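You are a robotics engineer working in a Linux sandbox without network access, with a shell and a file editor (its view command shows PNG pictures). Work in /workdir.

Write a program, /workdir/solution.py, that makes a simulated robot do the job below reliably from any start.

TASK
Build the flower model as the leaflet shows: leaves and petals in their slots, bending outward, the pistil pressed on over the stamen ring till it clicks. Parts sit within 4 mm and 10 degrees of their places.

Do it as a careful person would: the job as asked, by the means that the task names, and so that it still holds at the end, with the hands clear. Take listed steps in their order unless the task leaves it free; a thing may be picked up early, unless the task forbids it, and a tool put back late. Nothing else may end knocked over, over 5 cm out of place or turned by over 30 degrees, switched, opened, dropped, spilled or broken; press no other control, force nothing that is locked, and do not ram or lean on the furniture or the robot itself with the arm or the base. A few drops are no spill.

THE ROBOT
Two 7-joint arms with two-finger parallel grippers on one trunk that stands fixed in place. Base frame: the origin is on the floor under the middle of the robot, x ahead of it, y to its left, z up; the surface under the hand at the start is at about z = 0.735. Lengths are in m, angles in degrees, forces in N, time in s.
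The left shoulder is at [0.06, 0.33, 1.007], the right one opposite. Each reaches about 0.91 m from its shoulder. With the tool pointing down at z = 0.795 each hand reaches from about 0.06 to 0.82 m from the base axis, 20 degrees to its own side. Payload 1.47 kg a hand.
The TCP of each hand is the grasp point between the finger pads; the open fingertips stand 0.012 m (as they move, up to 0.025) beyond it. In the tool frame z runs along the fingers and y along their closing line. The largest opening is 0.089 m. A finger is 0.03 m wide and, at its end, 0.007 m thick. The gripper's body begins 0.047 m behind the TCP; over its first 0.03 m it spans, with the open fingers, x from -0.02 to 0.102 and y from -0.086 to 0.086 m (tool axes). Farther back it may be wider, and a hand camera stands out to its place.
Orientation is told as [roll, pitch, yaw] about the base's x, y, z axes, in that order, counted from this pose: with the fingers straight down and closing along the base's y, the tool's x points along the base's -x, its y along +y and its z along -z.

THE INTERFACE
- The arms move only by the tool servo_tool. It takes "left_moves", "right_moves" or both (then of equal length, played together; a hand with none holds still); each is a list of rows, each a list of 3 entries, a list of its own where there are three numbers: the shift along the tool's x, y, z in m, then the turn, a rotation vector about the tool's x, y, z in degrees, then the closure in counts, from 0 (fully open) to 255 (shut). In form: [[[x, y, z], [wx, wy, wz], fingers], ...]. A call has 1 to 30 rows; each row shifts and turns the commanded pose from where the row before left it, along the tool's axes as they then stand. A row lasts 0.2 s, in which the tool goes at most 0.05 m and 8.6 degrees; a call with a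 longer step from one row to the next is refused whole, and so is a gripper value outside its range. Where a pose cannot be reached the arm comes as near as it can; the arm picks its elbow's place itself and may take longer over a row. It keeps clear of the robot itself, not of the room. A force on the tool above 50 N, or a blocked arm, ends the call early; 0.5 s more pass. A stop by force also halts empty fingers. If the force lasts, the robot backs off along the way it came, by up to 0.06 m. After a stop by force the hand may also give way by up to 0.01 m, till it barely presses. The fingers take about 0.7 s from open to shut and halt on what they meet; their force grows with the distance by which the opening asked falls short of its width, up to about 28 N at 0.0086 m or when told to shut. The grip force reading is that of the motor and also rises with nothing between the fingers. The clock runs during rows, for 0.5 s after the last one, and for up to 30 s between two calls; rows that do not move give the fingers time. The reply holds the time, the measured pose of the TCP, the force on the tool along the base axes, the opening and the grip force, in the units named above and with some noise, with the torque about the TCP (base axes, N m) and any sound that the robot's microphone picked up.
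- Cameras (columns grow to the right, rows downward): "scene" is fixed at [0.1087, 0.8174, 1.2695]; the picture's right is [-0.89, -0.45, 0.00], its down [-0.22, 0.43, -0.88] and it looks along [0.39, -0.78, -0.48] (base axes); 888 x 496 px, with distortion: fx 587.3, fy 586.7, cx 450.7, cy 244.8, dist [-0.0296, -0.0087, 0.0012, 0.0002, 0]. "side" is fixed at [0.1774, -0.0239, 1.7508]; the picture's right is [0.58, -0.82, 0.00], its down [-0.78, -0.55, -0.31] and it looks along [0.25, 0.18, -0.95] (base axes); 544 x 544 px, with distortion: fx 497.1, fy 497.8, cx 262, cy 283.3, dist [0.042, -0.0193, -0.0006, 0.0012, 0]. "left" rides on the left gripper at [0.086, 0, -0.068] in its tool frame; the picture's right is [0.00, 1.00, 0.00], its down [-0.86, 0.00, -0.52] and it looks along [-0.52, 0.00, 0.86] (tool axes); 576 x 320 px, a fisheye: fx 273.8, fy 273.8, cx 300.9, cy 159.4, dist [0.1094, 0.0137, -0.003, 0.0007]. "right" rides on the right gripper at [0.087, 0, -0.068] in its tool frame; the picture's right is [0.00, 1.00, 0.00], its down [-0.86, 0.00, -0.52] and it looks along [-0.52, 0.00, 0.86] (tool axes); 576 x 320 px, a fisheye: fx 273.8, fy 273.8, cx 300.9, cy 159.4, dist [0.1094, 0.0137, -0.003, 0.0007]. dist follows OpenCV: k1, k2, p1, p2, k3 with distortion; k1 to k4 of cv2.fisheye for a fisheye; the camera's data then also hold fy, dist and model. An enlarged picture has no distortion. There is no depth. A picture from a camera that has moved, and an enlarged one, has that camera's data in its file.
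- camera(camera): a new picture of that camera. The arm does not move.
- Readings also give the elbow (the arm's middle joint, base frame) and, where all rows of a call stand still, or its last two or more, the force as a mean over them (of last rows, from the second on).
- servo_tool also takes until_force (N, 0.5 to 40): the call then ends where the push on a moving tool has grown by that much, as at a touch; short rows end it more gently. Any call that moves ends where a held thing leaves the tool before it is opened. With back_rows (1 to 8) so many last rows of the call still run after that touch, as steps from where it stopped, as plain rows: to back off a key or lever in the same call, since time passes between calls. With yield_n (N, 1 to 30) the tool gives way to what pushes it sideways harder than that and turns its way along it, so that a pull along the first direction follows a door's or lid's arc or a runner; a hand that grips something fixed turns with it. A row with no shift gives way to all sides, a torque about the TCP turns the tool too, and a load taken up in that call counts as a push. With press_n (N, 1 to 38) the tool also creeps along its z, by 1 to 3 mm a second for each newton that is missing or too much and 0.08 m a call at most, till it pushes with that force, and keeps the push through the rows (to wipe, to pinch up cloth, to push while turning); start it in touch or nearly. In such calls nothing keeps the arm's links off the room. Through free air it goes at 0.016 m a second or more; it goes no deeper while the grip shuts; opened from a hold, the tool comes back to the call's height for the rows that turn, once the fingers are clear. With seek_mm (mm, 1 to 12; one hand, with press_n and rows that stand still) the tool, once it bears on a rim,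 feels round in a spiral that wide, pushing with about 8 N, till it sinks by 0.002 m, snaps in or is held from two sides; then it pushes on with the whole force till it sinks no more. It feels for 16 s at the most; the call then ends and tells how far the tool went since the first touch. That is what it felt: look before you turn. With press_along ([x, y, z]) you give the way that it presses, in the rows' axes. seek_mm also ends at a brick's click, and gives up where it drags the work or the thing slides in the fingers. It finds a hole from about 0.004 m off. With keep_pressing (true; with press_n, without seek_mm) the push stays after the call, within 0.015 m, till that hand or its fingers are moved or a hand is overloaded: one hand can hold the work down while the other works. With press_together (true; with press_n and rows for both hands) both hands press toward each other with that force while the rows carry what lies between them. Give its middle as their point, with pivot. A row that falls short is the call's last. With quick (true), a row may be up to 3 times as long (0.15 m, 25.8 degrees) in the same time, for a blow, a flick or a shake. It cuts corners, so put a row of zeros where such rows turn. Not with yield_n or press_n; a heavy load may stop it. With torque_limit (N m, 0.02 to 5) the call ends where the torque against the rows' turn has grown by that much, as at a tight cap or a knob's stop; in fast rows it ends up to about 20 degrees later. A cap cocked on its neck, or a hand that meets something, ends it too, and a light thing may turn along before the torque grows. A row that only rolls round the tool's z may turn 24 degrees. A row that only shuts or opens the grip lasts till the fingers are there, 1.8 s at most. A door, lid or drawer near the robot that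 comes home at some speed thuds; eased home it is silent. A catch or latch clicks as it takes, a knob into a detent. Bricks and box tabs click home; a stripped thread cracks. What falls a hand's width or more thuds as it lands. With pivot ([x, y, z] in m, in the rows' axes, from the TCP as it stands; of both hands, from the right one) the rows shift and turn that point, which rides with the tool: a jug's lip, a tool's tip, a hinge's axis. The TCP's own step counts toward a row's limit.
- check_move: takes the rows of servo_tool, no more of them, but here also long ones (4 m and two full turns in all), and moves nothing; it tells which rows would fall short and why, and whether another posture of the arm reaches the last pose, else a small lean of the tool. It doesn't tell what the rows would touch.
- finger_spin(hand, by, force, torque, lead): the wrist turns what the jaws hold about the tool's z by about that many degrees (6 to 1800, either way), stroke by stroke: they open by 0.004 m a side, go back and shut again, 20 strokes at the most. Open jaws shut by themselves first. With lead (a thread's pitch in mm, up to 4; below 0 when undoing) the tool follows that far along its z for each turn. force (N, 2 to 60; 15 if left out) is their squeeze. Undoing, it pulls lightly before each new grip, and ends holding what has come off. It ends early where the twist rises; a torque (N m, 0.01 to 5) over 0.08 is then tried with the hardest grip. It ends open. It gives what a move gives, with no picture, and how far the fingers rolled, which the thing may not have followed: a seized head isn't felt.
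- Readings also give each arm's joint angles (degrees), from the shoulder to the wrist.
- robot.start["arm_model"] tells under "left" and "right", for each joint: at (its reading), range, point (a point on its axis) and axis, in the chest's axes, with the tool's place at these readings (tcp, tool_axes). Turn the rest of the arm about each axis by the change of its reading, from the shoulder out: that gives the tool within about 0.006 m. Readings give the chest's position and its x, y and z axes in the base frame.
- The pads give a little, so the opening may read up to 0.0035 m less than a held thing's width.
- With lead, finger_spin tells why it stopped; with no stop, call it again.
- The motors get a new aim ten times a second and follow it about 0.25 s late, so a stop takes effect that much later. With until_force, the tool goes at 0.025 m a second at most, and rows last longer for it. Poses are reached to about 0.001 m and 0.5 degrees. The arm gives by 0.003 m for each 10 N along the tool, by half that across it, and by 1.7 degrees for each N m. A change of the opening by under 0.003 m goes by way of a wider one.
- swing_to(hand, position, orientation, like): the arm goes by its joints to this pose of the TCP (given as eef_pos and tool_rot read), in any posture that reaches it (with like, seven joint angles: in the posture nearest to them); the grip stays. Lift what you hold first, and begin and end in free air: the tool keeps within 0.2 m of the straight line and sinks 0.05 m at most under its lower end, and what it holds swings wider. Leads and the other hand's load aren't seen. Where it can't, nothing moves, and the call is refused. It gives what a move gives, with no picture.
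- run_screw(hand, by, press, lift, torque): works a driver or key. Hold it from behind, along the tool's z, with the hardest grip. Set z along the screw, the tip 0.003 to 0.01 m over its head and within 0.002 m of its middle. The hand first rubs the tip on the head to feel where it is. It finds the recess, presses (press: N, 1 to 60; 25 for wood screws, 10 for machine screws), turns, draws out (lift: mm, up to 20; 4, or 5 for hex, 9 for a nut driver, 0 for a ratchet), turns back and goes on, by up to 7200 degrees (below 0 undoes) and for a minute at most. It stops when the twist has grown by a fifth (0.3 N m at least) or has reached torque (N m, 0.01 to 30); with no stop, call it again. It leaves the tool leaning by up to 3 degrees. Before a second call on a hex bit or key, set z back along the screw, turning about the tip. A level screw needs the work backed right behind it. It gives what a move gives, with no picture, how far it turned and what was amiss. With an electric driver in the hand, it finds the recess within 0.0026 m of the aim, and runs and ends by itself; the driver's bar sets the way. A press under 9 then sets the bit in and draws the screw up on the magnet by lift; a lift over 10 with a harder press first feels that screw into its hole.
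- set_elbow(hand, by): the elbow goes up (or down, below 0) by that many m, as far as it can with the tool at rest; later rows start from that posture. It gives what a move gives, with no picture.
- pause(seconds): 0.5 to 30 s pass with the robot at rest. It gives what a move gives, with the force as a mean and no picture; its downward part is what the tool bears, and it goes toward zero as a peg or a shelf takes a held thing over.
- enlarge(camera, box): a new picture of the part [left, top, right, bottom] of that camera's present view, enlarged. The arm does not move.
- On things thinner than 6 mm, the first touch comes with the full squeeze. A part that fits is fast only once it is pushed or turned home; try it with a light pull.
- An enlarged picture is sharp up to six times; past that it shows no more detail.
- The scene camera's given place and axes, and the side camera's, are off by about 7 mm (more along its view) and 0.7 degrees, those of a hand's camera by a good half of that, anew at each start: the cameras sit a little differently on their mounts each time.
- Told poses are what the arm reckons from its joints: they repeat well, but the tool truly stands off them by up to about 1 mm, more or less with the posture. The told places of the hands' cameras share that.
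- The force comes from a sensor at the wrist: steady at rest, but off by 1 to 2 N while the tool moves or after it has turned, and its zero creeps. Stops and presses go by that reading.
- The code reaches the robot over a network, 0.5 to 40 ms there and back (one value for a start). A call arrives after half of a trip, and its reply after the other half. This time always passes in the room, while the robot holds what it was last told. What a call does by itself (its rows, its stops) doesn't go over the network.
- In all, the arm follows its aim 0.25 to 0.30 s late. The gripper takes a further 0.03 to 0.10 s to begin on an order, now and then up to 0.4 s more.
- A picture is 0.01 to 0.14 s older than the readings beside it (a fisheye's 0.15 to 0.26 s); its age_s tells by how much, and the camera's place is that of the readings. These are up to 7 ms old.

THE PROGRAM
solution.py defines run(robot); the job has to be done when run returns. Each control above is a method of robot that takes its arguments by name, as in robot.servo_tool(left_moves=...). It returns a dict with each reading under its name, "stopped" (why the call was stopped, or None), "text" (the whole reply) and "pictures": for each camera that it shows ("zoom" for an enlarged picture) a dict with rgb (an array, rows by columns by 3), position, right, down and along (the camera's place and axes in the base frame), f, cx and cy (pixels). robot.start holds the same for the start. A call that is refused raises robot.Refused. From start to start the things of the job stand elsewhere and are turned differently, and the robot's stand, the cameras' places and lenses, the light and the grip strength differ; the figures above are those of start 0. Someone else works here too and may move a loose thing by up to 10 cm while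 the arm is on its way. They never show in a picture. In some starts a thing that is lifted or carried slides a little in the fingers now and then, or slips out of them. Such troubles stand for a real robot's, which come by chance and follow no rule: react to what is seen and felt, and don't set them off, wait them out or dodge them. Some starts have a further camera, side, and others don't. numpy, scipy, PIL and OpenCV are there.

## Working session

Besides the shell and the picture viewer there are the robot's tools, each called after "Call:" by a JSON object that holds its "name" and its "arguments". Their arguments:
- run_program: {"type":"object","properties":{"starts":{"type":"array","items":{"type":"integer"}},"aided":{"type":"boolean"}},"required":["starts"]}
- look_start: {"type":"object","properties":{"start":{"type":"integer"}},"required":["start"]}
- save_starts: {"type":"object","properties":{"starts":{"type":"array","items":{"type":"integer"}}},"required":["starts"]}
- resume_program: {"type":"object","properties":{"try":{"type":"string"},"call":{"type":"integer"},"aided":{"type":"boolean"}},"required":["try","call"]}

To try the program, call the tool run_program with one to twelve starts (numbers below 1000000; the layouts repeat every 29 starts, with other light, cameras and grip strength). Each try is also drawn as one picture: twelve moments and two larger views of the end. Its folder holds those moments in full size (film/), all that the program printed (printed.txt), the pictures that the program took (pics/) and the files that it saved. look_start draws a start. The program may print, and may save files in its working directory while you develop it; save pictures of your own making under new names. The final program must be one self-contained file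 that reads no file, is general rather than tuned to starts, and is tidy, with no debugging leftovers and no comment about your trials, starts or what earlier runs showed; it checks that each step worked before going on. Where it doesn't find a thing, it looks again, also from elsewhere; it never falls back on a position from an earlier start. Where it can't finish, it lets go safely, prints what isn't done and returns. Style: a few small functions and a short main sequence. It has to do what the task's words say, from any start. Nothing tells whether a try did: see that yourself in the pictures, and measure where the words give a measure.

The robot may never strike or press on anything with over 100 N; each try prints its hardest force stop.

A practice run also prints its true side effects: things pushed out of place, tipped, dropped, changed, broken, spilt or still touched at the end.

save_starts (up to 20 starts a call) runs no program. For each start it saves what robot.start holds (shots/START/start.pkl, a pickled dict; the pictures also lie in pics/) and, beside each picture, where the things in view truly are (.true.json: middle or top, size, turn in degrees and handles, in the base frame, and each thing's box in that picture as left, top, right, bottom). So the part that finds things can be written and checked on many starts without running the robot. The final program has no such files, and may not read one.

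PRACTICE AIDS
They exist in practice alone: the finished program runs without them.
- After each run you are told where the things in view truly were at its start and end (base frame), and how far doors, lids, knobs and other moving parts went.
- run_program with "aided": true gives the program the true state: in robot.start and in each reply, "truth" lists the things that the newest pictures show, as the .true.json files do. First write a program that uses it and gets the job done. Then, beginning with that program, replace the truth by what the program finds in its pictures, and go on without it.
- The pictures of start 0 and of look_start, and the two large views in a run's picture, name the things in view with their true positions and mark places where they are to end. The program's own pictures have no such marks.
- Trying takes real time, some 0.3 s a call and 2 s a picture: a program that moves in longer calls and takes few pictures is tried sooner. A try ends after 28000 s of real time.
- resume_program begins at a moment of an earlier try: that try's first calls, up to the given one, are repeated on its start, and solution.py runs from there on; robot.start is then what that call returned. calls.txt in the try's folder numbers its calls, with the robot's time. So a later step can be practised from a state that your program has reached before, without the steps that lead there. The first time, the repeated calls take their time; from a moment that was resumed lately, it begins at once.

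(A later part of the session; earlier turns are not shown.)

```bash
cd /workdir && wc -l src/*.py dev/*.py && cat src/1_shapes.py src/2_vision.py
```

```text
   226 src/1_shapes.py
   191 src/2_vision.py
   187 src/3_arms.py
   135 src/4_finding.py
   362 src/5_planning.py
   148 src/6_bench.py
   244 src/7_actions.py
    59 dev/base0.py
    23 dev/c1.py
    22 dev/c2.py
     6 dev/c3.py
    20 dev/cal1.py
    28 dev/cal2.py
    18 dev/col.py
    27 dev/col2.py
    17 dev/dbg.py
    10 dev/dbg2.py
    31 dev/det1.py
    28 dev/det2.py
     7 dev/e1.py
    19 dev/fing.py
    26 dev/fing2.py
    42 dev/fit_blade.py
    30 dev/fit_rp.py
    38 dev/fit_stand.py
    16 dev/fp.py
    19 dev/g1.py
    29 dev/gap1.py
    20 dev/grip_view.py
    13 dev/i1.py
    15 dev/i2.py
    11 dev/i3.py
    22 dev/ins.py
    32 dev/load.py
    11 dev/m1.py
    16 dev/map1.py
    22 dev/map2.py
    24 dev/mk_ins.py
    14 dev/mont.py
    38 dev/plan1.py
    51 dev/rec.py
    16 dev/sh1.py
    17 dev/sh2.py
    24 dev/sh3.py
    18 dev/sh4.py
    69 dev/shape.py
    81 dev/sil.py
    21 dev/sm.py
    19 dev/st.py
    10 dev/sw.py
    18 dev/sw2.py
     9 dev/sw3.py
    15 dev/t1.py
    17 dev/t2.py
    22 dev/t_ins.py
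    22 dev/t_ins2.py
    26 dev/t_survey.py
     2 dev/truths.py
    12 dev/z.py
  2715 total
"""Builds the flower model: two leaves, the stamen ring, the pistil, then five petals.

The hand cameras find each part by fitting its outline. A planner picks a grip that suits both
the part as it lies and its seat; where there is none, the part is first laid down handier.
Poses are 4 x 4 matrices in the base frame. Shapes are in mm, all other lengths in m.
"""
from contextlib import suppress
from dataclasses import dataclass, replace
from itertools import product

import cv2
import numpy as np
from numpy.linalg import inv, norm
from scipy import ndimage
from scipy.spatial import KDTree
from scipy.spatial.distance import cdist
from scipy.spatial.transform import Rotation

TABLE = 0.735
MM = 0.001


class Setback(Exception):
    """A step did not work out: look at the table again and plan anew."""


# ---------------------------------------------------------------- poses

def pose(place=(0, 0, 0), axes=np.eye(3)):
    matrix = np.eye(4)
    matrix[:3, :3], matrix[:3, 3] = axes, place
    return matrix


def turn(axis, degrees):
    return pose(axes=Rotation.from_euler(axis, degrees, degrees=True).as_matrix())


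def raised(frame, height):
    return pose((0, 0, height)) @ frame


def nudge(vector):
    return pose(vector[:3], Rotation.from_rotvec(vector[3:]).as_matrix())


def carry(frame, points):
    return points @ frame[:3, :3].T + frame[:3, 3]


def apart(a, b):
    """Distance and angle (degrees) between two poses."""
    cosine = (np.trace(a[:3, :3].T @ b[:3, :3]) - 1) / 2
    return norm(a[:3, 3] - b[:3, 3]), np.degrees(np.arccos(np.clip(cosine, -1, 1)))


def alike(a, b, distance, degrees):
    return np.less(apart(a, b), (distance, degrees)).all()


def between(a, b, share):
    spin = Rotation.from_matrix(a[:3, :3].T @ b[:3, :3]).as_rotvec()
    return pose(a[:3, 3] + share * (b - a)[:3, 3],
                a[:3, :3] @ Rotation.from_rotvec(share * spin).as_matrix())


def about(point, rotation):
    return pose(point) @ rotation @ pose(-point)


def unit(vector):
    return np.asarray(vector) / (norm(vector, axis=-1, keepdims=True) + 1e-12)


# ---------------------------------------------------------------- shapes

class Mesh:
    """Closed tubes, each given as rings of points."""

    def __init__(self, *tubes):
        points, faces, count = [], [], 0
        for tube in tubes:
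            caps = tube[[0, -1]].mean(1, keepdims=True) + 0 * tube[:2]
            tube = np.concatenate([caps[:1], tube, caps[1:]])
            here = count + np.arange(tube[..., 0].size).reshape(tube.shape[:2])
            beside = np.roll(here, -1, 1)
            faces.append(np.stack([here[:-1], beside[:-1], beside[1:], here[1:]], -1).reshape(-1, 4))
            points.append(tube.reshape(-1, 3))
            count += here.size
        self.points, self.faces = np.concatenate(points) * MM, np.concatenate(faces)
        self.middle = (self.points.min(0) + self.points.max(0)) / 2
        edges = np.stack([self.faces, np.roll(self.faces, -1, 1)], -1).reshape(-1, 2)
        key = edges.min(1) * count + edges.max(1)
        order = np.argsort(key, kind="stable")
        twins = np.flatnonzero(np.diff(key[order]) == 0)
        self.edges = edges[order[twins]]
        self.edge_faces = np.stack([order[twins], order[twins + 1]], 1) // 4


def lathe(profile, sides):
    """A round tube from rows of (radius, z) or (radius, z, x of the ring's middle)."""
    angle = np.arange(sides) * 2 * np.pi / sides
    return np.array([np.c_[r * np.cos(angle) + sum(x), r * np.sin(angle), z + 0 * angle]
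                     for r, z, *x in profile])


def blade(length, bend, cup, half_widths):
    """A leaf or petal: its tab stands on the origin and the blade bends toward +x."""
    along = np.linspace(0, 1, len(half_widths))
    chords = np.radians(np.polyval(bend, (along[1:] + along[:-1]) / 2))
    x = np.r_[0, 0, 0, np.cumsum(np.sin(chords)) * length * along[1]][:, None]
    z = np.r_[0, 6, 12, 12 + np.cumsum(np.cos(chords)) * length * along[1]][:, None]
    lean = np.r_[0, 0, np.radians(np.polyval(bend, along))][:, None]
    y = np.outer(np.r_[7, 7, half_widths], np.r_[np.linspace(-1, 1, 9), np.linspace(1, -1, 9)])
    out = np.repeat([1.9, -1.9], 9) - np.r_[0, 0, 0, np.polyval(cup, along[1:])][:, None] * y ** 2
    return np.stack([x + out * np.cos(lean), y, z - out * np.sin(lean)], -1)


def block(half_x, half_y, y, heights):
    run, side = np.linspace(-1, 1, 12, endpoint=False), np.ones(12)
    rim = np.c_[np.r_[run, side, -run, -side] * half_x, np.r_[-side, run, side, -run] * half_y + y]
    return np.array([np.c_[rim, np.full(48, height)] for height in heights])


def eight(tube):
    return [carry(turn("z", angle), tube) for angle in range(0, 360, 45)]


PETAL_MESH = Mesh(blade(77.4, (-17.2, 13.8, 57.6, 0), (-0.0079, 0.005, 0.0091),
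                        (7.0, 7.6, 9.9, 13.7, 16.4, 18.6, 20.7, 22.5, 24.0, 25.1, 25.6, 25.5, 24.4,
                         22.2, 18.6, 13.2, 2.0)))
LEAF_MESH = Mesh(blade(94.5, (-101.3, 108.0, 33.9, 0), (0.0044, 0.0113),
                       (7.0, 7.6, 9.9, 13.5, 15.6, 17.0, 17.9, 18.3, 18.2, 17.7, 16.6, 15.0, 12.9,
                        10.5, 7.8, 4.9, 1.9)))
PISTIL_MESH = Mesh(lathe([(7, 0), (9.1, 3), (10.2, 6), (10.9, 9), (10.8, 12), (10, 15), (9.1, 18),
                          (7.5, 22), (5.8, 26), (5.7, 32), (5.6, 39), (5.5, 46), (5.4, 53),
                          (7.3, 56), (9.3, 58.5), (9.6, 61), (9.3, 63), (7.3, 65), (1, 66)], 24))
ANTHERS = eight(lathe([(2.7, 29.4, 20), (3.6, 33.2, 20), (3.6, 39.5, 20), (1.7, 43, 20)], 10))
FILAMENTS = eight(lathe([(1.5, 2, 11), (1.5, 7, 16), (1.5, 18, 18), (1.5, 29.4, 20)], 6))
ANTHER_MESH = Mesh(*ANTHERS)
RING_MESH = Mesh(lathe([(12, 0), (12, 6)], 24), *ANTHERS, *FILAMENTS)
BASE_TOP, DISC_TOP, PEG_TOP = 24.8, 118.5, 134.8
CROWN = lathe([(7.9, z) for z in np.linspace(BASE_TOP, 80.7, 8)]
              + [(13.9, 87.7), (19.9, 94.7), (26.8, 98.3), (33.8, 102), (40.7, 105.6), (43, 106.6)]
              + [(43, 112), (43, 117.4), (42.6, 118.2)] + [(r, DISC_TOP) for r in (41.8, 33, 25, 15, 3.9)]
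              + [(3.9, 126), (3.9, PEG_TOP - 1), (2.9, PEG_TOP)], 48)
CROWN_MESH = Mesh(CROWN)
LABEL_MESH = Mesh(block(28, 9, -44, (BASE_TOP - 0.05, BASE_TOP)))
FINGER_MESH = Mesh(*(block(14, 0.8, y, np.linspace(0, 10, 6)) for y in (-45.3, 45.3)),
                   *(block(15, 3, y, np.linspace(0, 10.7, 6)) for y in (-49.1, 49.1)))
STAND_MESH = Mesh(CROWN, lathe([(66, 0), (66, 12)] + [(r, BASE_TOP) for r in (66, 55, 40, 25)], 48))


@dataclass(eq=False)
class Kind:
    """A sort of thing: its body, its shapes by colour, its fattest spot, and how it may lie."""
    name: str
    body: Mesh
    looks: dict
    heart: tuple = (0, 0, 0)
    girth: float = 0
    rests: tuple = (np.eye(4),)
    symmetry: int = 1

    @property
    def spins(self):
        return [turn("z", 360 * step / self.symmetry) for step in range(self.symmetry)]


@dataclass(eq=False)
class Thing:
    kind: Kind
    pose: np.ndarray

    @property
    def middle(self):
        return carry(self.pose, self.kind.body.middle)

    @property
    def points(self):
        return carry(self.pose, self.kind.body.points)

    @property
    def foot(self):
        return self.points[:, 2].min()


def tipped(*angles):
    return tuple(turn("y", tilt) @ turn("z", roll) for tilt, roll in angles)


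FINGERS = Kind("open fingers", FINGER_MESH, {"black": FINGER_MESH})
STAND = Kind("stand", STAND_MESH, {"green": CROWN_MESH, "white": LABEL_MESH}, (0, 0, 0.113), 0.03)
LEAF = Kind("leaf", LEAF_MESH, {"green": LEAF_MESH}, (0.009, 0, 0.057), 0.018,
            tipped((76, 48), (76, -48), (66, 0), (112, 180)))
RING = Kind("stamen ring", RING_MESH, {"orange": ANTHER_MESH}, (0, 0, 0.036), 0.024,
            tipped((0, 0), (77, -22.5)), 8)
PISTIL = Kind("pistil", PISTIL_MESH, {"lime": PISTIL_MESH}, (0, 0, 0.03), 0.02,
              tipped((0, 0), (92, 0)), 8)
PETAL = Kind("petal", PETAL_MESH, {"pink": PETAL_MESH}, (0.014, 0, 0.057), 0.013,
             tipped((66, 0), (115, 180), (76, 55), (76, -55)))


def finger_reach(opening):
    """How far the fingertips stand beyond the TCP: their linkage swings on an arc."""
    return np.sqrt(0.055 ** 2 - (opening / 2 - 0.009) ** 2) - 0.030


def hand_boxes(opening):
    """The +y half of the gripper as boxes (low corner, high corner); the finger's three come first."""
    gap, tip = opening / 2 / MM, finger_reach(opening) / MM
    return MM * np.array([
        ((-15.2, gap, tip - 40), (15.2, gap + 7, tip)),
        ((-8, gap + 6, tip - 45), (8, gap + 13, tip - 9)),
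        ((-15, gap, -50), (15, gap + 19, tip - 40)),
        ((-9, gap, -50), (9, gap + 35, tip - 47)),
        ((-7, gap, -85), (7, np.interp(gap, (0, 24, 45), (53, 74, 87)), tip - 56)),
        ((-28, 0, -85), (28, 51, -47)), ((-38, 0, -160), (38, 51, -85)),
        ((-57, 0, -122), (-30, 17, -82)), ((74, 0, -100), (110, 14, -65)),
        ((35, 0, -128), (80, 8, -88)), ((-42, 0, -300), (42, 42, -160))])


def hand_corners(opening, margin=0):
    boxes = hand_boxes(opening) + np.array([[-margin], [margin]])
    half = boxes[:, list(product((0, 1), repeat=3)), (0, 1, 2)]
    return np.concatenate([half, half * (1, -1, 1)])


# ---------------------------------------------------------------- pictures

# Hue, its spread (degrees) and least strength of each colour, counted from the table's colour.
COLOURS = {"pink": (-30, 35, 0.28), "green": (137, 33, 0.22), "lime": (110, 15, 0.33),
           "orange": (82, 14, 0.42), "blue": (-125, 30, 0.21), "deep blue": (-125, 30, 0.55)}
# Pale colours: their tint, and how far it may be off.
TINTS = {"white": (-0.11 - 0.11j, 0.14), "paper": (-0.1 - 0.1j, 0.1), "wood": (0.09 + 0.09j, 0.19)}
FAR = np.float32(9)
SHADING = 0.7
FAINT = 0.003
SHARP = 1.5


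def sample(image, pixels, order=0, outside=0):
    return ndimage.map_coordinates(image, [pixels[..., 1], pixels[..., 0]], order=order, cval=outside)


class View:
    """An enlarged picture from a hand camera, its colours told relative to the table's."""

    def __init__(self, picture, hand):
        axes = np.column_stack([picture[axis] for axis in ("right", "down", "along")])
        self.told = pose(picture["position"], Rotation.from_matrix(axes).as_matrix())
        self.mount, self.shake = hand.mount, Thing(None, np.eye(4))
        self.focal, self.centre = picture["f"], (picture["cx"], picture["cy"])
        self.light = cv2.GaussianBlur(np.float32(picture["rgb"] / hand.table_colour), (0, 0), 0.7)
        red, green, blue = np.log(self.light + 0.04).transpose(2, 0, 1)
        self.chroma = red - green + 1j * (green - blue)
        self.range = np.full(red.shape, FAR)
        self.fields = {}

    @property
    def pose(self):
        return self.told @ self.mount.pose @ self.shake.pose

    def project(self, points):
        """Pixels and depths of points."""
        local = carry(inv(self.pose), points)
        depths = np.maximum(local[..., 2], 0.005)
        return local[..., :2] / depths[..., None] * self.focal + self.centre, depths

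    def hide(self, hand):
        """Marks what a gripper covers."""
        for pixels, depths in map(self.project, carry(hand.pose, hand_corners(hand.opening, MM))):
            if depths.min() > 0.01:
                cv2.fillConvexPoly(self.range, cv2.convexHull(np.int32(pixels)), 0)

    def mask(self, colour):
        if colour in TINTS:
            tint, spread = TINTS[colour]
            return (self.light[..., 1] > 0.3) & (abs(self.chroma - tint) < spread)
        if colour == "black":
            return self.light.max(2) < 0.4
        hue, spread, least = COLOURS[colour]
        off = np.angle(self.chroma * np.exp(-1j * np.radians(hue)), deg=True)
        return (abs(off) < spread) & (abs(self.chroma) > least)

    def field(self, colour):
        """Distance in pixels to the border of a colour, below zero inside it."""
        if colour not in self.fields:
            mask = cv2.medianBlur(np.uint8(self.mask(colour)), 3)
            inner, outer = (cv2.distanceTransform(m, cv2.DIST_L2, 5) - 0.5 for m in (mask, 1 - mask))
            signed = np.clip(np.where(mask, -inner, outer), -90, 90)
            self.fields[colour] = cv2.GaussianBlur(signed, (0, 0), 0.8)
        return self.fields[colour]

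    def edges(self, pixels, normals):
        """How far along their normals pixels lie beyond the nearest sharp edge, and how clear it is."""
        if not len(pixels):
            return np.zeros((2, 0))
        steps = np.arange(-5, 5.1, 0.5)
        spots = np.float32(pixels[:, None] + steps[:, None] * normals[:, None])
        across = cv2.remap(self.light, spots, None, cv2.INTER_CUBIC, borderMode=cv2.BORDER_REPLICATE)
        inner, change = unit(across[:, 4:5]), np.diff(across, axis=1)
        change = norm(change - SHADING * inner * (change * inner).sum(2, keepdims=True), axis=2)
        middles = steps[1:] - 0.25
        peak = middles[np.argmax(change * np.exp(-middles ** 2 / 12), axis=1)]
        bump = change ** 2 * np.exp(-(middles - peak[:, None]) ** 2 / 2) + 1e-9
        contrast = bump.sum(1) / (across.mean((1, 2)) + 0.2) ** 2
        return -(bump @ middles) / bump.sum(1), contrast ** 2 / (contrast ** 2 + FAINT ** 2)

    def draw(self, mesh, frame):
        """The depth picture of a shape."""
        pixels, depths = self.project(carry(frame, mesh.points))
        quads, depths = np.int32(pixels * 16)[mesh.faces], depths[mesh.faces].mean(1)
        image = np.full_like(self.range, FAR)
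        for face in np.argsort(-depths):
            cv2.fillConvexPoly(image, quads[face], depths[face], cv2.LINE_8, 4)
        return image

    def clear_range(self, colour, things):
        """How far each pixel sees before things cover it; things of the colour blind it."""
        clear = self.range
        for thing in things:
            clear = np.minimum(clear, self.draw(thing.kind.body, thing.pose) + 0.012)
            if colour in thing.kind.looks:
                clear[self.draw(thing.kind.looks[colour], thing.pose) < FAR] = 0
        return cv2.erode(clear, np.ones((5, 5)))


class Sighting:
    """One coloured shape of a thing in a view, among other things that may cover it."""

    def __init__(self, view, thing, mesh, colour, others):
        self.view, self.thing, self.mesh, self.field = view, thing, mesh, view.field(colour)
        self.matched = self.expected = 0
        others = [other for other in others if other is not thing]
        self.range = view.clear_range(colour, others)
        if mesh is LABEL_MESH:
            self.range = np.minimum(self.range, view.draw(CROWN_MESH, thing.pose))

    def overlap(self):
        """The shape's visible pixels that have its colour, less those that have not."""
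        return -np.sign(self.field[self.view.draw(self.mesh, self.thing.pose) < self.range]).sum()

    def outline(self):
        """The visible rim: its points, their outward normals in the picture, and their weights."""
        mesh, points = self.mesh, carry(self.thing.pose, self.mesh.points)
        pixels, depths = self.view.project(points)
        quads = pixels[mesh.faces]
        a, b = quads[:, 2] - quads[:, 0], quads[:, 3] - quads[:, 1]
        facing = np.sign(a[:, 0] * b[:, 1] - a[:, 1] * b[:, 0])[mesh.edge_faces]
        rim = facing.prod(1) < 0
        edges = mesh.edges[rim]
        run = pixels[edges[:, 1]] - pixels[edges[:, 0]]
        normals = unit(run[:, ::-1] * (1, -1)) * facing[rim, :1]
        beside = pixels[edges].mean(1) + 2 * normals
        keep = ((sample(self.view.draw(mesh, self.thing.pose), beside) == FAR)
                & (sample(self.range, beside) > depths[edges].mean(1)))
        return points[edges[keep]].mean(1), normals[keep], np.minimum(norm(run[keep], axis=1), 15) / 10

    def misfit(self, reach):
        """Distances from the rim to the edges in the picture, their weights, and their slopes.

        From afar the border of the colour leads to the edges; from close by the nearest edge counts.
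        """
        view = self.view
        points, normals, lengths = self.outline()
        pixels, depths = view.project(points)
        inner, border, outer = (sample(self.field, pixels + k * normals, 1, 99) for k in (-1, 0, 1))
        agrees = (outer - inner > 0.8) & (outer < 99)
        if reach <= SHARP:
            border, agrees = 0 * border, 5
        beyond, clearness = view.edges(pixels - border[:, None] * normals, normals)
        gaps = border + beyond
        close = (abs(gaps) < 1 + 0.3 * MM * view.focal / depths) & (clearness > 0.3) & (inner < 2)
        self.matched, self.expected = lengths @ close, lengths.sum()

        def slopes(about):
            axes = about[:3, None, :3].T
            moves = np.r_[axes + 0 * points, np.cross(axes, points - about[:3, 3])]
            return ((view.project(points + 1e-5 * moves)[0] - pixels) * normals).sum(2).T / 1e-5

        by_camera = -slopes(view.pose)
        return (gaps, lengths * clearness * agrees / (1 + (gaps / reach) ** 2) ** 2,
                {self.thing: slopes(self.thing.pose), view.mount: by_camera, view.shake: by_camera})


def sight(thing, views, others=()):
    return [Sighting(view, thing, mesh, colour, others)
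            for view in views for colour, mesh in thing.kind.looks.items()]


def slack(shift, degrees):
    """How far a pose may be off along and about its own axes."""
    return np.r_[np.ones(3) * shift, np.ones(3) * np.radians(degrees)]


def fit(sightings, free, reach=25):
    """Moves the poses in `free` (thing: slack) till the rims lie on their colours' borders."""
    scale = np.concatenate(list(free.values()))
    total = np.zeros(len(scale))
    for near in np.r_[np.geomspace(reach, 2.5, 9), [SHARP] * 4]:
        trust = 1 + near ** 2 / 8
        normal, pull = np.eye(len(scale)) * trust, total.copy()
        for seen in sightings:
            gaps, weights, slopes = seen.misfit(near)
            rows = np.hstack([slopes.get(thing, np.zeros((len(gaps), 6))) for thing in free]) * scale
            normal += rows.T @ (rows * weights[:, None])
            pull += rows.T @ (weights * gaps)
        step = -np.linalg.solve(normal, pull)
        total += step
        for thing, move in zip(free, (step * scale).reshape(-1, 6)):
            thing.pose = thing.pose @ nudge(move)


def match(sightings):
    """The share of the rims that the last fit found where it expected them."""
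    return sum(s.matched for s in sightings) / max(sum(s.expected for s in sightings), 12)
```

```bash
cd /workdir && cat src/3_arms.py src/4_finding.py
```

```text
# ---------------------------------------------------------------- arms

UPPER_ARM = np.array([0.0525, 0, 0.293])
FOREARM = np.array([-0.0775, 0, 0.3425])
WRIST = np.array([-0.076, 0, 0.247])
CAMERA = pose((0.086, 0, -0.068)) @ turn("y", -31) @ turn("z", 90)
WIDEST = 0.0888
CRUISE = TABLE + 0.31


def spins(axis, angles):
    return Rotation.from_rotvec(np.outer(angles, np.eye(3)[axis])).as_matrix()


class Hand:
    """One arm with its gripper and camera. Both hands share one dict of readings."""

    def __init__(self, robot, name, readings):
        self.robot, self.name, self.readings = robot, name, readings
        self.side = 1 if name == "left" else -1
        model = robot.start["arm_model"][name]
        self.shoulder = np.add(model["point"][0], robot.start["chest position"])
        self.limits = np.array(model["range"])
        self.mount = Thing(None, np.eye(4))
        self.table_colour = np.median(robot.start["pictures"][name]["rgb"][:120, 150:430], (0, 1))
        self.closure, self.heard_click = 0, False

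    @property
    def pose(self):
        lean = turn("xyz", self.readings[self.name + "_tool_rot"])
        return pose(self.readings[self.name + "_eef_pos"]) @ lean @ turn("y", 180)

    @property
    def opening(self):
        return self.readings[self.name + "_gripper_width"]

    @property
    def holding(self):
        return self.closure == 255 and self.opening > 0.002

    def stretch(self, poses):
        """How far from the shoulder tool poses put the wrist, at the least."""
        along = poses[..., :3, 2]
        arm = poses[..., :3, 3] - WRIST[2] * along - self.shoulder
        return np.hypot((arm * along).sum(-1), norm(np.cross(arm, along), axis=-1) + WRIST[0])

    def strain(self, poses):
        """A quick measure of how awkward tool poses are; infinite where out of reach."""
        along, stretch = poses[..., :3, 2], self.stretch(poses)
        back = poses[..., :3, 3] - WRIST[2] * along
        across = -self.side * np.where(self.side * along[..., 1] > 0, back[..., 1], poses[..., 1, 3])
        cost = (1 + along[..., 2] + 20 * np.maximum(stretch - 0.59, 0)
                + 8 * np.maximum(0.3 - stretch, 0) + 8 * np.maximum(across - 0.08, 0))
        return np.where((stretch < 0.642) & (across < 0.2) & (back[..., 0] > 0.16), cost, np.inf)

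    def postures(self, target):
        """Joint angles, elbows and wrists of the postures that reach a tool pose."""
        q7 = np.radians(np.arange(-168, 169, 4.0)).repeat(4)
        wrist_flip, shoulder_flip = np.arange(len(q7)) % 2, np.arange(len(q7)) // 2 % 2
        link6 = target[:3, :3] @ spins(2, np.pi - q7)
        wrist = target[:3, 3] - link6 @ WRIST
        span = np.einsum("nji,nj->ni", link6, wrist - self.shoulder)
        upper, fore = norm(UPPER_ARM), norm(FOREARM)
        bend = ((span ** 2).sum(1) - upper ** 2 - fore ** 2) / (2 * upper * fore)
        q4 = np.arccos(UPPER_ARM @ FOREARM / upper / fore) + np.arccos(np.clip(bend, -1, 1))
        arm = spins(1, -q4) @ UPPER_ARM + FOREARM
        sine = -span[:, 1] / arm[:, 0]
        q5 = np.arctan2(sine, (1 - 2 * wrist_flip) * np.sqrt(np.maximum(1 - sine ** 2, 0)))
        q6 = np.arctan2(arm[:, 0] * np.cos(q5), arm[:, 2]) - np.arctan2(span[:, 0], span[:, 2])
        link3 = link6 @ spins(1, -q6) @ spins(2, -q5) @ spins(1, -q4)
        q1 = np.arctan2(link3[:, 1, 2], link3[:, 0, 2]) + np.pi * shoulder_flip
        q2 = np.arccos(np.clip(link3[:, 2, 2], -1, 1)) * (1 - 2 * shoulder_flip)
        q3 = np.arctan2(link3[:, 2, 1], -link3[:, 2, 0]) + np.pi * shoulder_flip
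        joints = np.degrees(np.c_[q1, q2, q3, q4, q5, q6, q7])
        joints[:, ::2] *= -self.side
        real = (abs(bend) < 1) & (abs(sine) < 1)
        return (joints[real] + 180) % 360 - 180, self.shoulder + link3[real] @ UPPER_ARM, wrist[real]

    def posture(self, target):
        """The best posture for a tool pose (elbow up, wrist off the table): cost, joints, forearm."""
        joints, elbow, wrist = self.postures(target)
        if not len(joints):
            return np.inf, None, None
        room = np.minimum(joints - self.limits[:, 0], self.limits[:, 1] - joints).min(1)
        sideways = unit(np.cross(wrist - self.shoulder, elbow - self.shoulder))
        upright = unit(np.cross(wrist - self.shoulder, (0, 0, 1)))
        height = wrist[:, 2] - TABLE
        cost = (1 - (sideways * upright).sum(1) + np.maximum(25 - room, 0) / 15
                + ((joints[:, [0, 2, 4]] / (250, 200, 250)) ** 2).sum(1)
                + 20 * np.maximum(0.14 - height, 0))
        cost[(room < 6) | (height < 0.095) | (elbow[:, 2] < TABLE + 0.2)] = np.inf
        best = cost.argmin()
        return cost[best], joints[best], np.linspace(wrist[best], elbow[best], 8)

    def gate(self, tool):
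        """The pose in free air from which the hand goes down to a tool pose."""
        high = raised(tool, max(CRUISE - tool[2, 3], 0))
        inward = unit((self.shoulder - high[:3, 3] + WRIST[2] * high[:3, 2]) * (1, 1, 0))
        pulls = np.arange(0, 0.12, 0.02)
        gates = np.array([pose(pull * inward) @ high for pull in pulls])
        return gates[np.argmin(np.maximum(self.stretch(gates), 0.625) + 0.01 * pulls)]

    def call(self, control, **arguments):
        try:
            reply = getattr(self.robot, control)(**arguments)
        except self.robot.Refused as refusal:
            raise Setback(f"{control} was refused: {refusal}") from None
        self.readings.update(reply)
        self.heard_click |= "snap" in reply["text"]
        return reply

    def servo(self, rows, **options):
        return self.call("servo_tool", **{self.name + "_moves": rows}, **options)

    def still(self, count):
        return [[[0, 0, 0], [0, 0, 0], self.closure]] * count

    def grip(self, opening):
        self.closure = int(np.clip(round(255 * (1 - opening / WIDEST)), 0, 255))
        self.servo(self.still(2))

    def slide(self, target, step, **options):
        """Goes straight toward a pose, easing in and out, by at most `step` a row."""
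        start = self.pose
        distance, angle = apart(start, target)
        count = int(np.clip(np.ceil(1.5 * max(distance / step, angle / 8)), 1, 28))
        shares = np.linspace(0, 1, count + 1)
        path = [between(start, target, share) for share in shares ** 2 * (3 - 2 * shares)]
        moves = [inv(a) @ b for a, b in zip(path, path[1:])]
        rows = [[move[:3, 3].tolist(), Rotation.from_matrix(move[:3, :3]).as_rotvec(True).tolist(),
                 self.closure] for move in moves]
        return self.servo(rows + self.still(2), **options)

    def move(self, target, step=0.03, **options):
        self.arrive(self.slide(target, step, **options), target)

    def try_swing(self, target, joints):
        """Goes by the joints to a pose, unless the arm finds no way there."""
        lean = Rotation.from_matrix((target @ turn("y", 180))[:3, :3]).as_euler("xyz", degrees=True)
        try:
            reply = self.call("swing_to", hand=self.name, position=target[:3, 3].tolist(),
                              orientation=lean.tolist(), like=joints.tolist())
        except Setback:
            return False
        self.arrive(reply, target)
        return True

    def swing(self, target, like=None):
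        """Goes to a pose in free air, in the posture that suits the pose `like`, if need be by stages."""
        joints = self.posture(target if like is None else like)[1]
        if joints is None:
            raise Setback("a pose is out of reach")
        if self.try_swing(target, joints):
            return
        stages = [pose((0.55, 0.28 * self.side, 1.2)) @ turn("zy", (roll, 150)) for roll in range(0, 360, 60)]
        for stage in sorted(stages, key=lambda stage: norm(self.posture(stage)[1] - joints)):
            if self.try_swing(stage, self.posture(stage)[1]) and self.try_swing(target, joints):
                return
        raise Setback("the arm finds no way to a pose")

    def arrive(self, reply, target):
        if reply["stopped"] or not alike(self.pose, target, 0.008, 4):
            raise Setback((reply["stopped"] or "the arm fell short of a pose").split(";")[0])

    def viewpoint(self, eye, target, top):
        """The tool pose that puts the camera at `eye`, facing `target`, its top toward `top`."""
        along = unit(np.subtract(target, eye))
        right = unit(np.cross(along, top))
        camera = pose(eye, np.column_stack([right, np.cross(along, right), along]))
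        return camera @ inv(CAMERA)

    def zoom_box(self, target, radius):
        """The part of the fisheye picture that shows a ball."""
        lens = self.robot.start["pictures"][self.name]
        camera = self.pose @ CAMERA
        square = carry(inv(camera), target) + radius * np.array([(1, 0, 0), (-1, 0, 0), (0, 1, 0), (0, -1, 0)])
        angle = np.arctan2(norm(square[:, :2], axis=1), square[:, 2])[:, None]
        pixels = unit(square[:, :2]) * lens["f"] * angle * (1 + lens["dist"][0] * angle ** 2)
        pixels += (lens["cx"], lens["cy"])
        size = np.array(lens["rgb"].shape[1::-1])
        low = np.clip(pixels.min(0), 0, size - 40)
        return np.r_[low, np.clip(pixels.max(0), low + 40, size)].astype(int).tolist()

    def enlarge(self, box):
        return View(self.call("enlarge", camera=self.name, box=box)["pictures"]["zoom"], self)


# ---------------------------------------------------------------- finding things

ON_TABLE = slack((0.01, 0.01, 0.0003), (0.01, 0.01, 8))
LOOSE = slack(0.01, 15)


def grid(step, heights):
    """Points over the work area, indexed by x, y and height."""
    axes = np.arange(0.2, 1.05, step), np.arange(-0.72, 0.72, step), TABLE + np.array(heights)
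    return np.stack(np.meshgrid(*axes, indexing="ij"), -1)


def spots(kind, views, known):
    """Places that show a kind's colour where no known thing is, the likeliest first."""
    def support(points):
        total = count = 0
        for view, clear, share in zip(views, ranges, shares):
            pixels, depths = view.project(points)
            seen = sample(clear, pixels) > depths
            total, count = total + seen * np.sqrt(sample(share, pixels)), count + seen
        return total / np.maximum(count, 1.4)

    colour = next(iter(kind.looks))
    ranges = [view.clear_range(None, known) for view in views]
    shares = [cv2.GaussianBlur(np.float32((view.field(colour) < 0) & (view.clear_range(colour, known) > 0)),
                               (0, 0), kind.girth * view.focal / (view.pose[2, 3] - TABLE))
              for view in views]
    points = grid(0.008, [kind.heart[2]] if kind is STAND else np.arange(0.015, 0.2, 0.02)).reshape(-1, 3)
    around = np.mgrid[-8:9, -8:9, -4:16].reshape(3, -1).T * 0.002 * (1, 1, kind is not STAND)
    x, y, z = points.T
    score = support(points) * (x < 0.95) * (1 - y ** 2) * (1 - 2 * (z - TABLE))
    while score.max() > 0.08:
        near = points[score.argmax()] + around
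        score[norm(points - points[score.argmax()], axis=1) < 0.045] = 0
        yield near[np.argmax(support(near) * (1 - 0.2 * near[:, 2]))]


def recognise(kind, spot, views, known):
    """The best fit of a kind of thing at a spot, and its match."""
    def posed(frame):
        return pose(spot) @ frame @ pose(-np.array(kind.heart))

    def overlap(guess):
        thing.pose = guess
        return sum(seen.overlap() for seen in sightings)

    def refined(guess):
        thing.pose = guess
        fit(sightings, {thing: ON_TABLE if kind is STAND else LOOSE}, views[0].focal / 60)
        return match(sightings), thing.pose

    thing = Thing(kind, posed(np.eye(4)))
    sightings = sight(thing, views, known)
    guesses = [posed(turn("z", yaw) @ rest) for rest in kind.rests for yaw in range(0, 360, 20)]
    best = (0, thing.pose)
    for tried, guess in enumerate(sorted(guesses, key=overlap, reverse=True)[:16]):
        best = max(best, refined(guess), key=lambda result: result[0])
        if best[0] > 0.96 - 0.01 * tried:
            break
    return settled(Thing(kind, best[1])), best[0]


def settled(thing):
    """The anthers look the same either way up: the hub is the low end, if there is room for it."""
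    if thing.kind is not RING:
        return thing
    twin = Thing(RING, thing.pose @ pose(2 * np.array(RING.heart)) @ turn("x", 180))
    return min(thing, twin, key=lambda ring: (ring.points[:, 2].min() < TABLE - 0.008, ring.middle[2]))


def supported(thing, known):
    """Whether a thing rests on the table, on something low or on the stand, as no printed picture does."""
    near_stand = any(other.kind is STAND and norm((other.middle - thing.middle)[:2]) < 0.11 for other in known)
    return -0.012 < thing.foot - TABLE < (0.2 if near_stand else 0.05) and thing.middle[0] < 0.95


def find(kind, views, known):
    """One more thing of a kind, or None."""
    best, best_match = None, 0.6
    for _, spot in zip(range(5), spots(kind, views, known)):
        showing = [view for view in views if sample(view.range, view.project(spot[None])[0])]
        thing, quality = recognise(kind, spot, showing or views, known)
        if quality > best_match and supported(thing, known):
            best, best_match = thing, quality
        if best_match > 0.72:
            break
    return best


def filled(mask, least, outline=cv2.convexHull):
    """The large patches of a mask, each filled out to its outline."""
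    image = np.zeros(mask.shape, np.uint8)
    mask = np.uint8(ndimage.binary_opening(mask, iterations=2))
    for rim in cv2.findContours(mask, cv2.RETR_EXTERNAL, cv2.CHAIN_APPROX_SIMPLE)[0]:
        if cv2.contourArea(rim) > least:
            cv2.fillConvexPoly(image, np.int32(np.round(outline(rim))), 1)
    return image > 0


def votes(views, points, colour):
    """For each view: 1 where points show a colour, -1 where not, 0 where a hand or part covers them."""
    def image(view):
        parts = np.any([view.mask(name) for name in ("pink", "green", "lime", "orange")], 0)
        return np.where(view.mask(colour), 1, parts - 1) * (view.range > 0)

    return np.array([sample(image(view), view.project(points)[0]) for view in views])


def leaflet_points(top, paper):
    """The leaflet as a slope that rises from the front edge of the paper seen on the table."""
    front = paper.argmax(0)
    edge = paper.any(0) & (abs(np.roll(front, 3) - np.roll(front, -3)) < 4)
    rise = np.arange(0, 0.3, 0.007)[:, None, None] * (0.45, 0, 0.89)
    return (top[front[edge], edge][::2] + rise).reshape(-1, 3)


def clutter(views):
    """Points on the boards, their sockets, the shirts and the leaflet; and roomy spots of table."""
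    def show(points, colour):
        cast = votes(views, points, colour)
        return (cast.min(0) >= 0) & (cast.max(0) > 0)

    top, board, socket, shirt = np.moveaxis(grid(0.003, (0, 0.008, 0.02, 0.045)), 2, 0)
    shirts = ndimage.binary_dilation(filled(show(shirt, "deep blue"), 300), iterations=5)
    boards = filled(show(board, "blue") & ~shirts, 900, lambda rim: cv2.boxPoints(cv2.minAreaRect(rim)))
    sockets = ndimage.binary_erosion(boards, iterations=3) & show(socket, "wood")
    behind = (top[..., 0] > 0.6) & (abs(top[..., 1]) < 0.5) & ~boards
    table = filled(show(top, "wood"), 5000)
    paper = behind & table & (votes(views, top, "paper").max(0) > 0)
    paper = filled(ndimage.binary_closing(paper), 2000)
    room = ndimage.distance_transform_edt(np.pad(table & ~(boards | shirts | paper), 1))[1:-1, 1:-1]
    return (np.r_[board[boards], socket[sockets], shirt[shirts][::3], leaflet_points(top, paper)],
            top[::7, ::7][room[::7, ::7] * 0.003 > 0.078])
```

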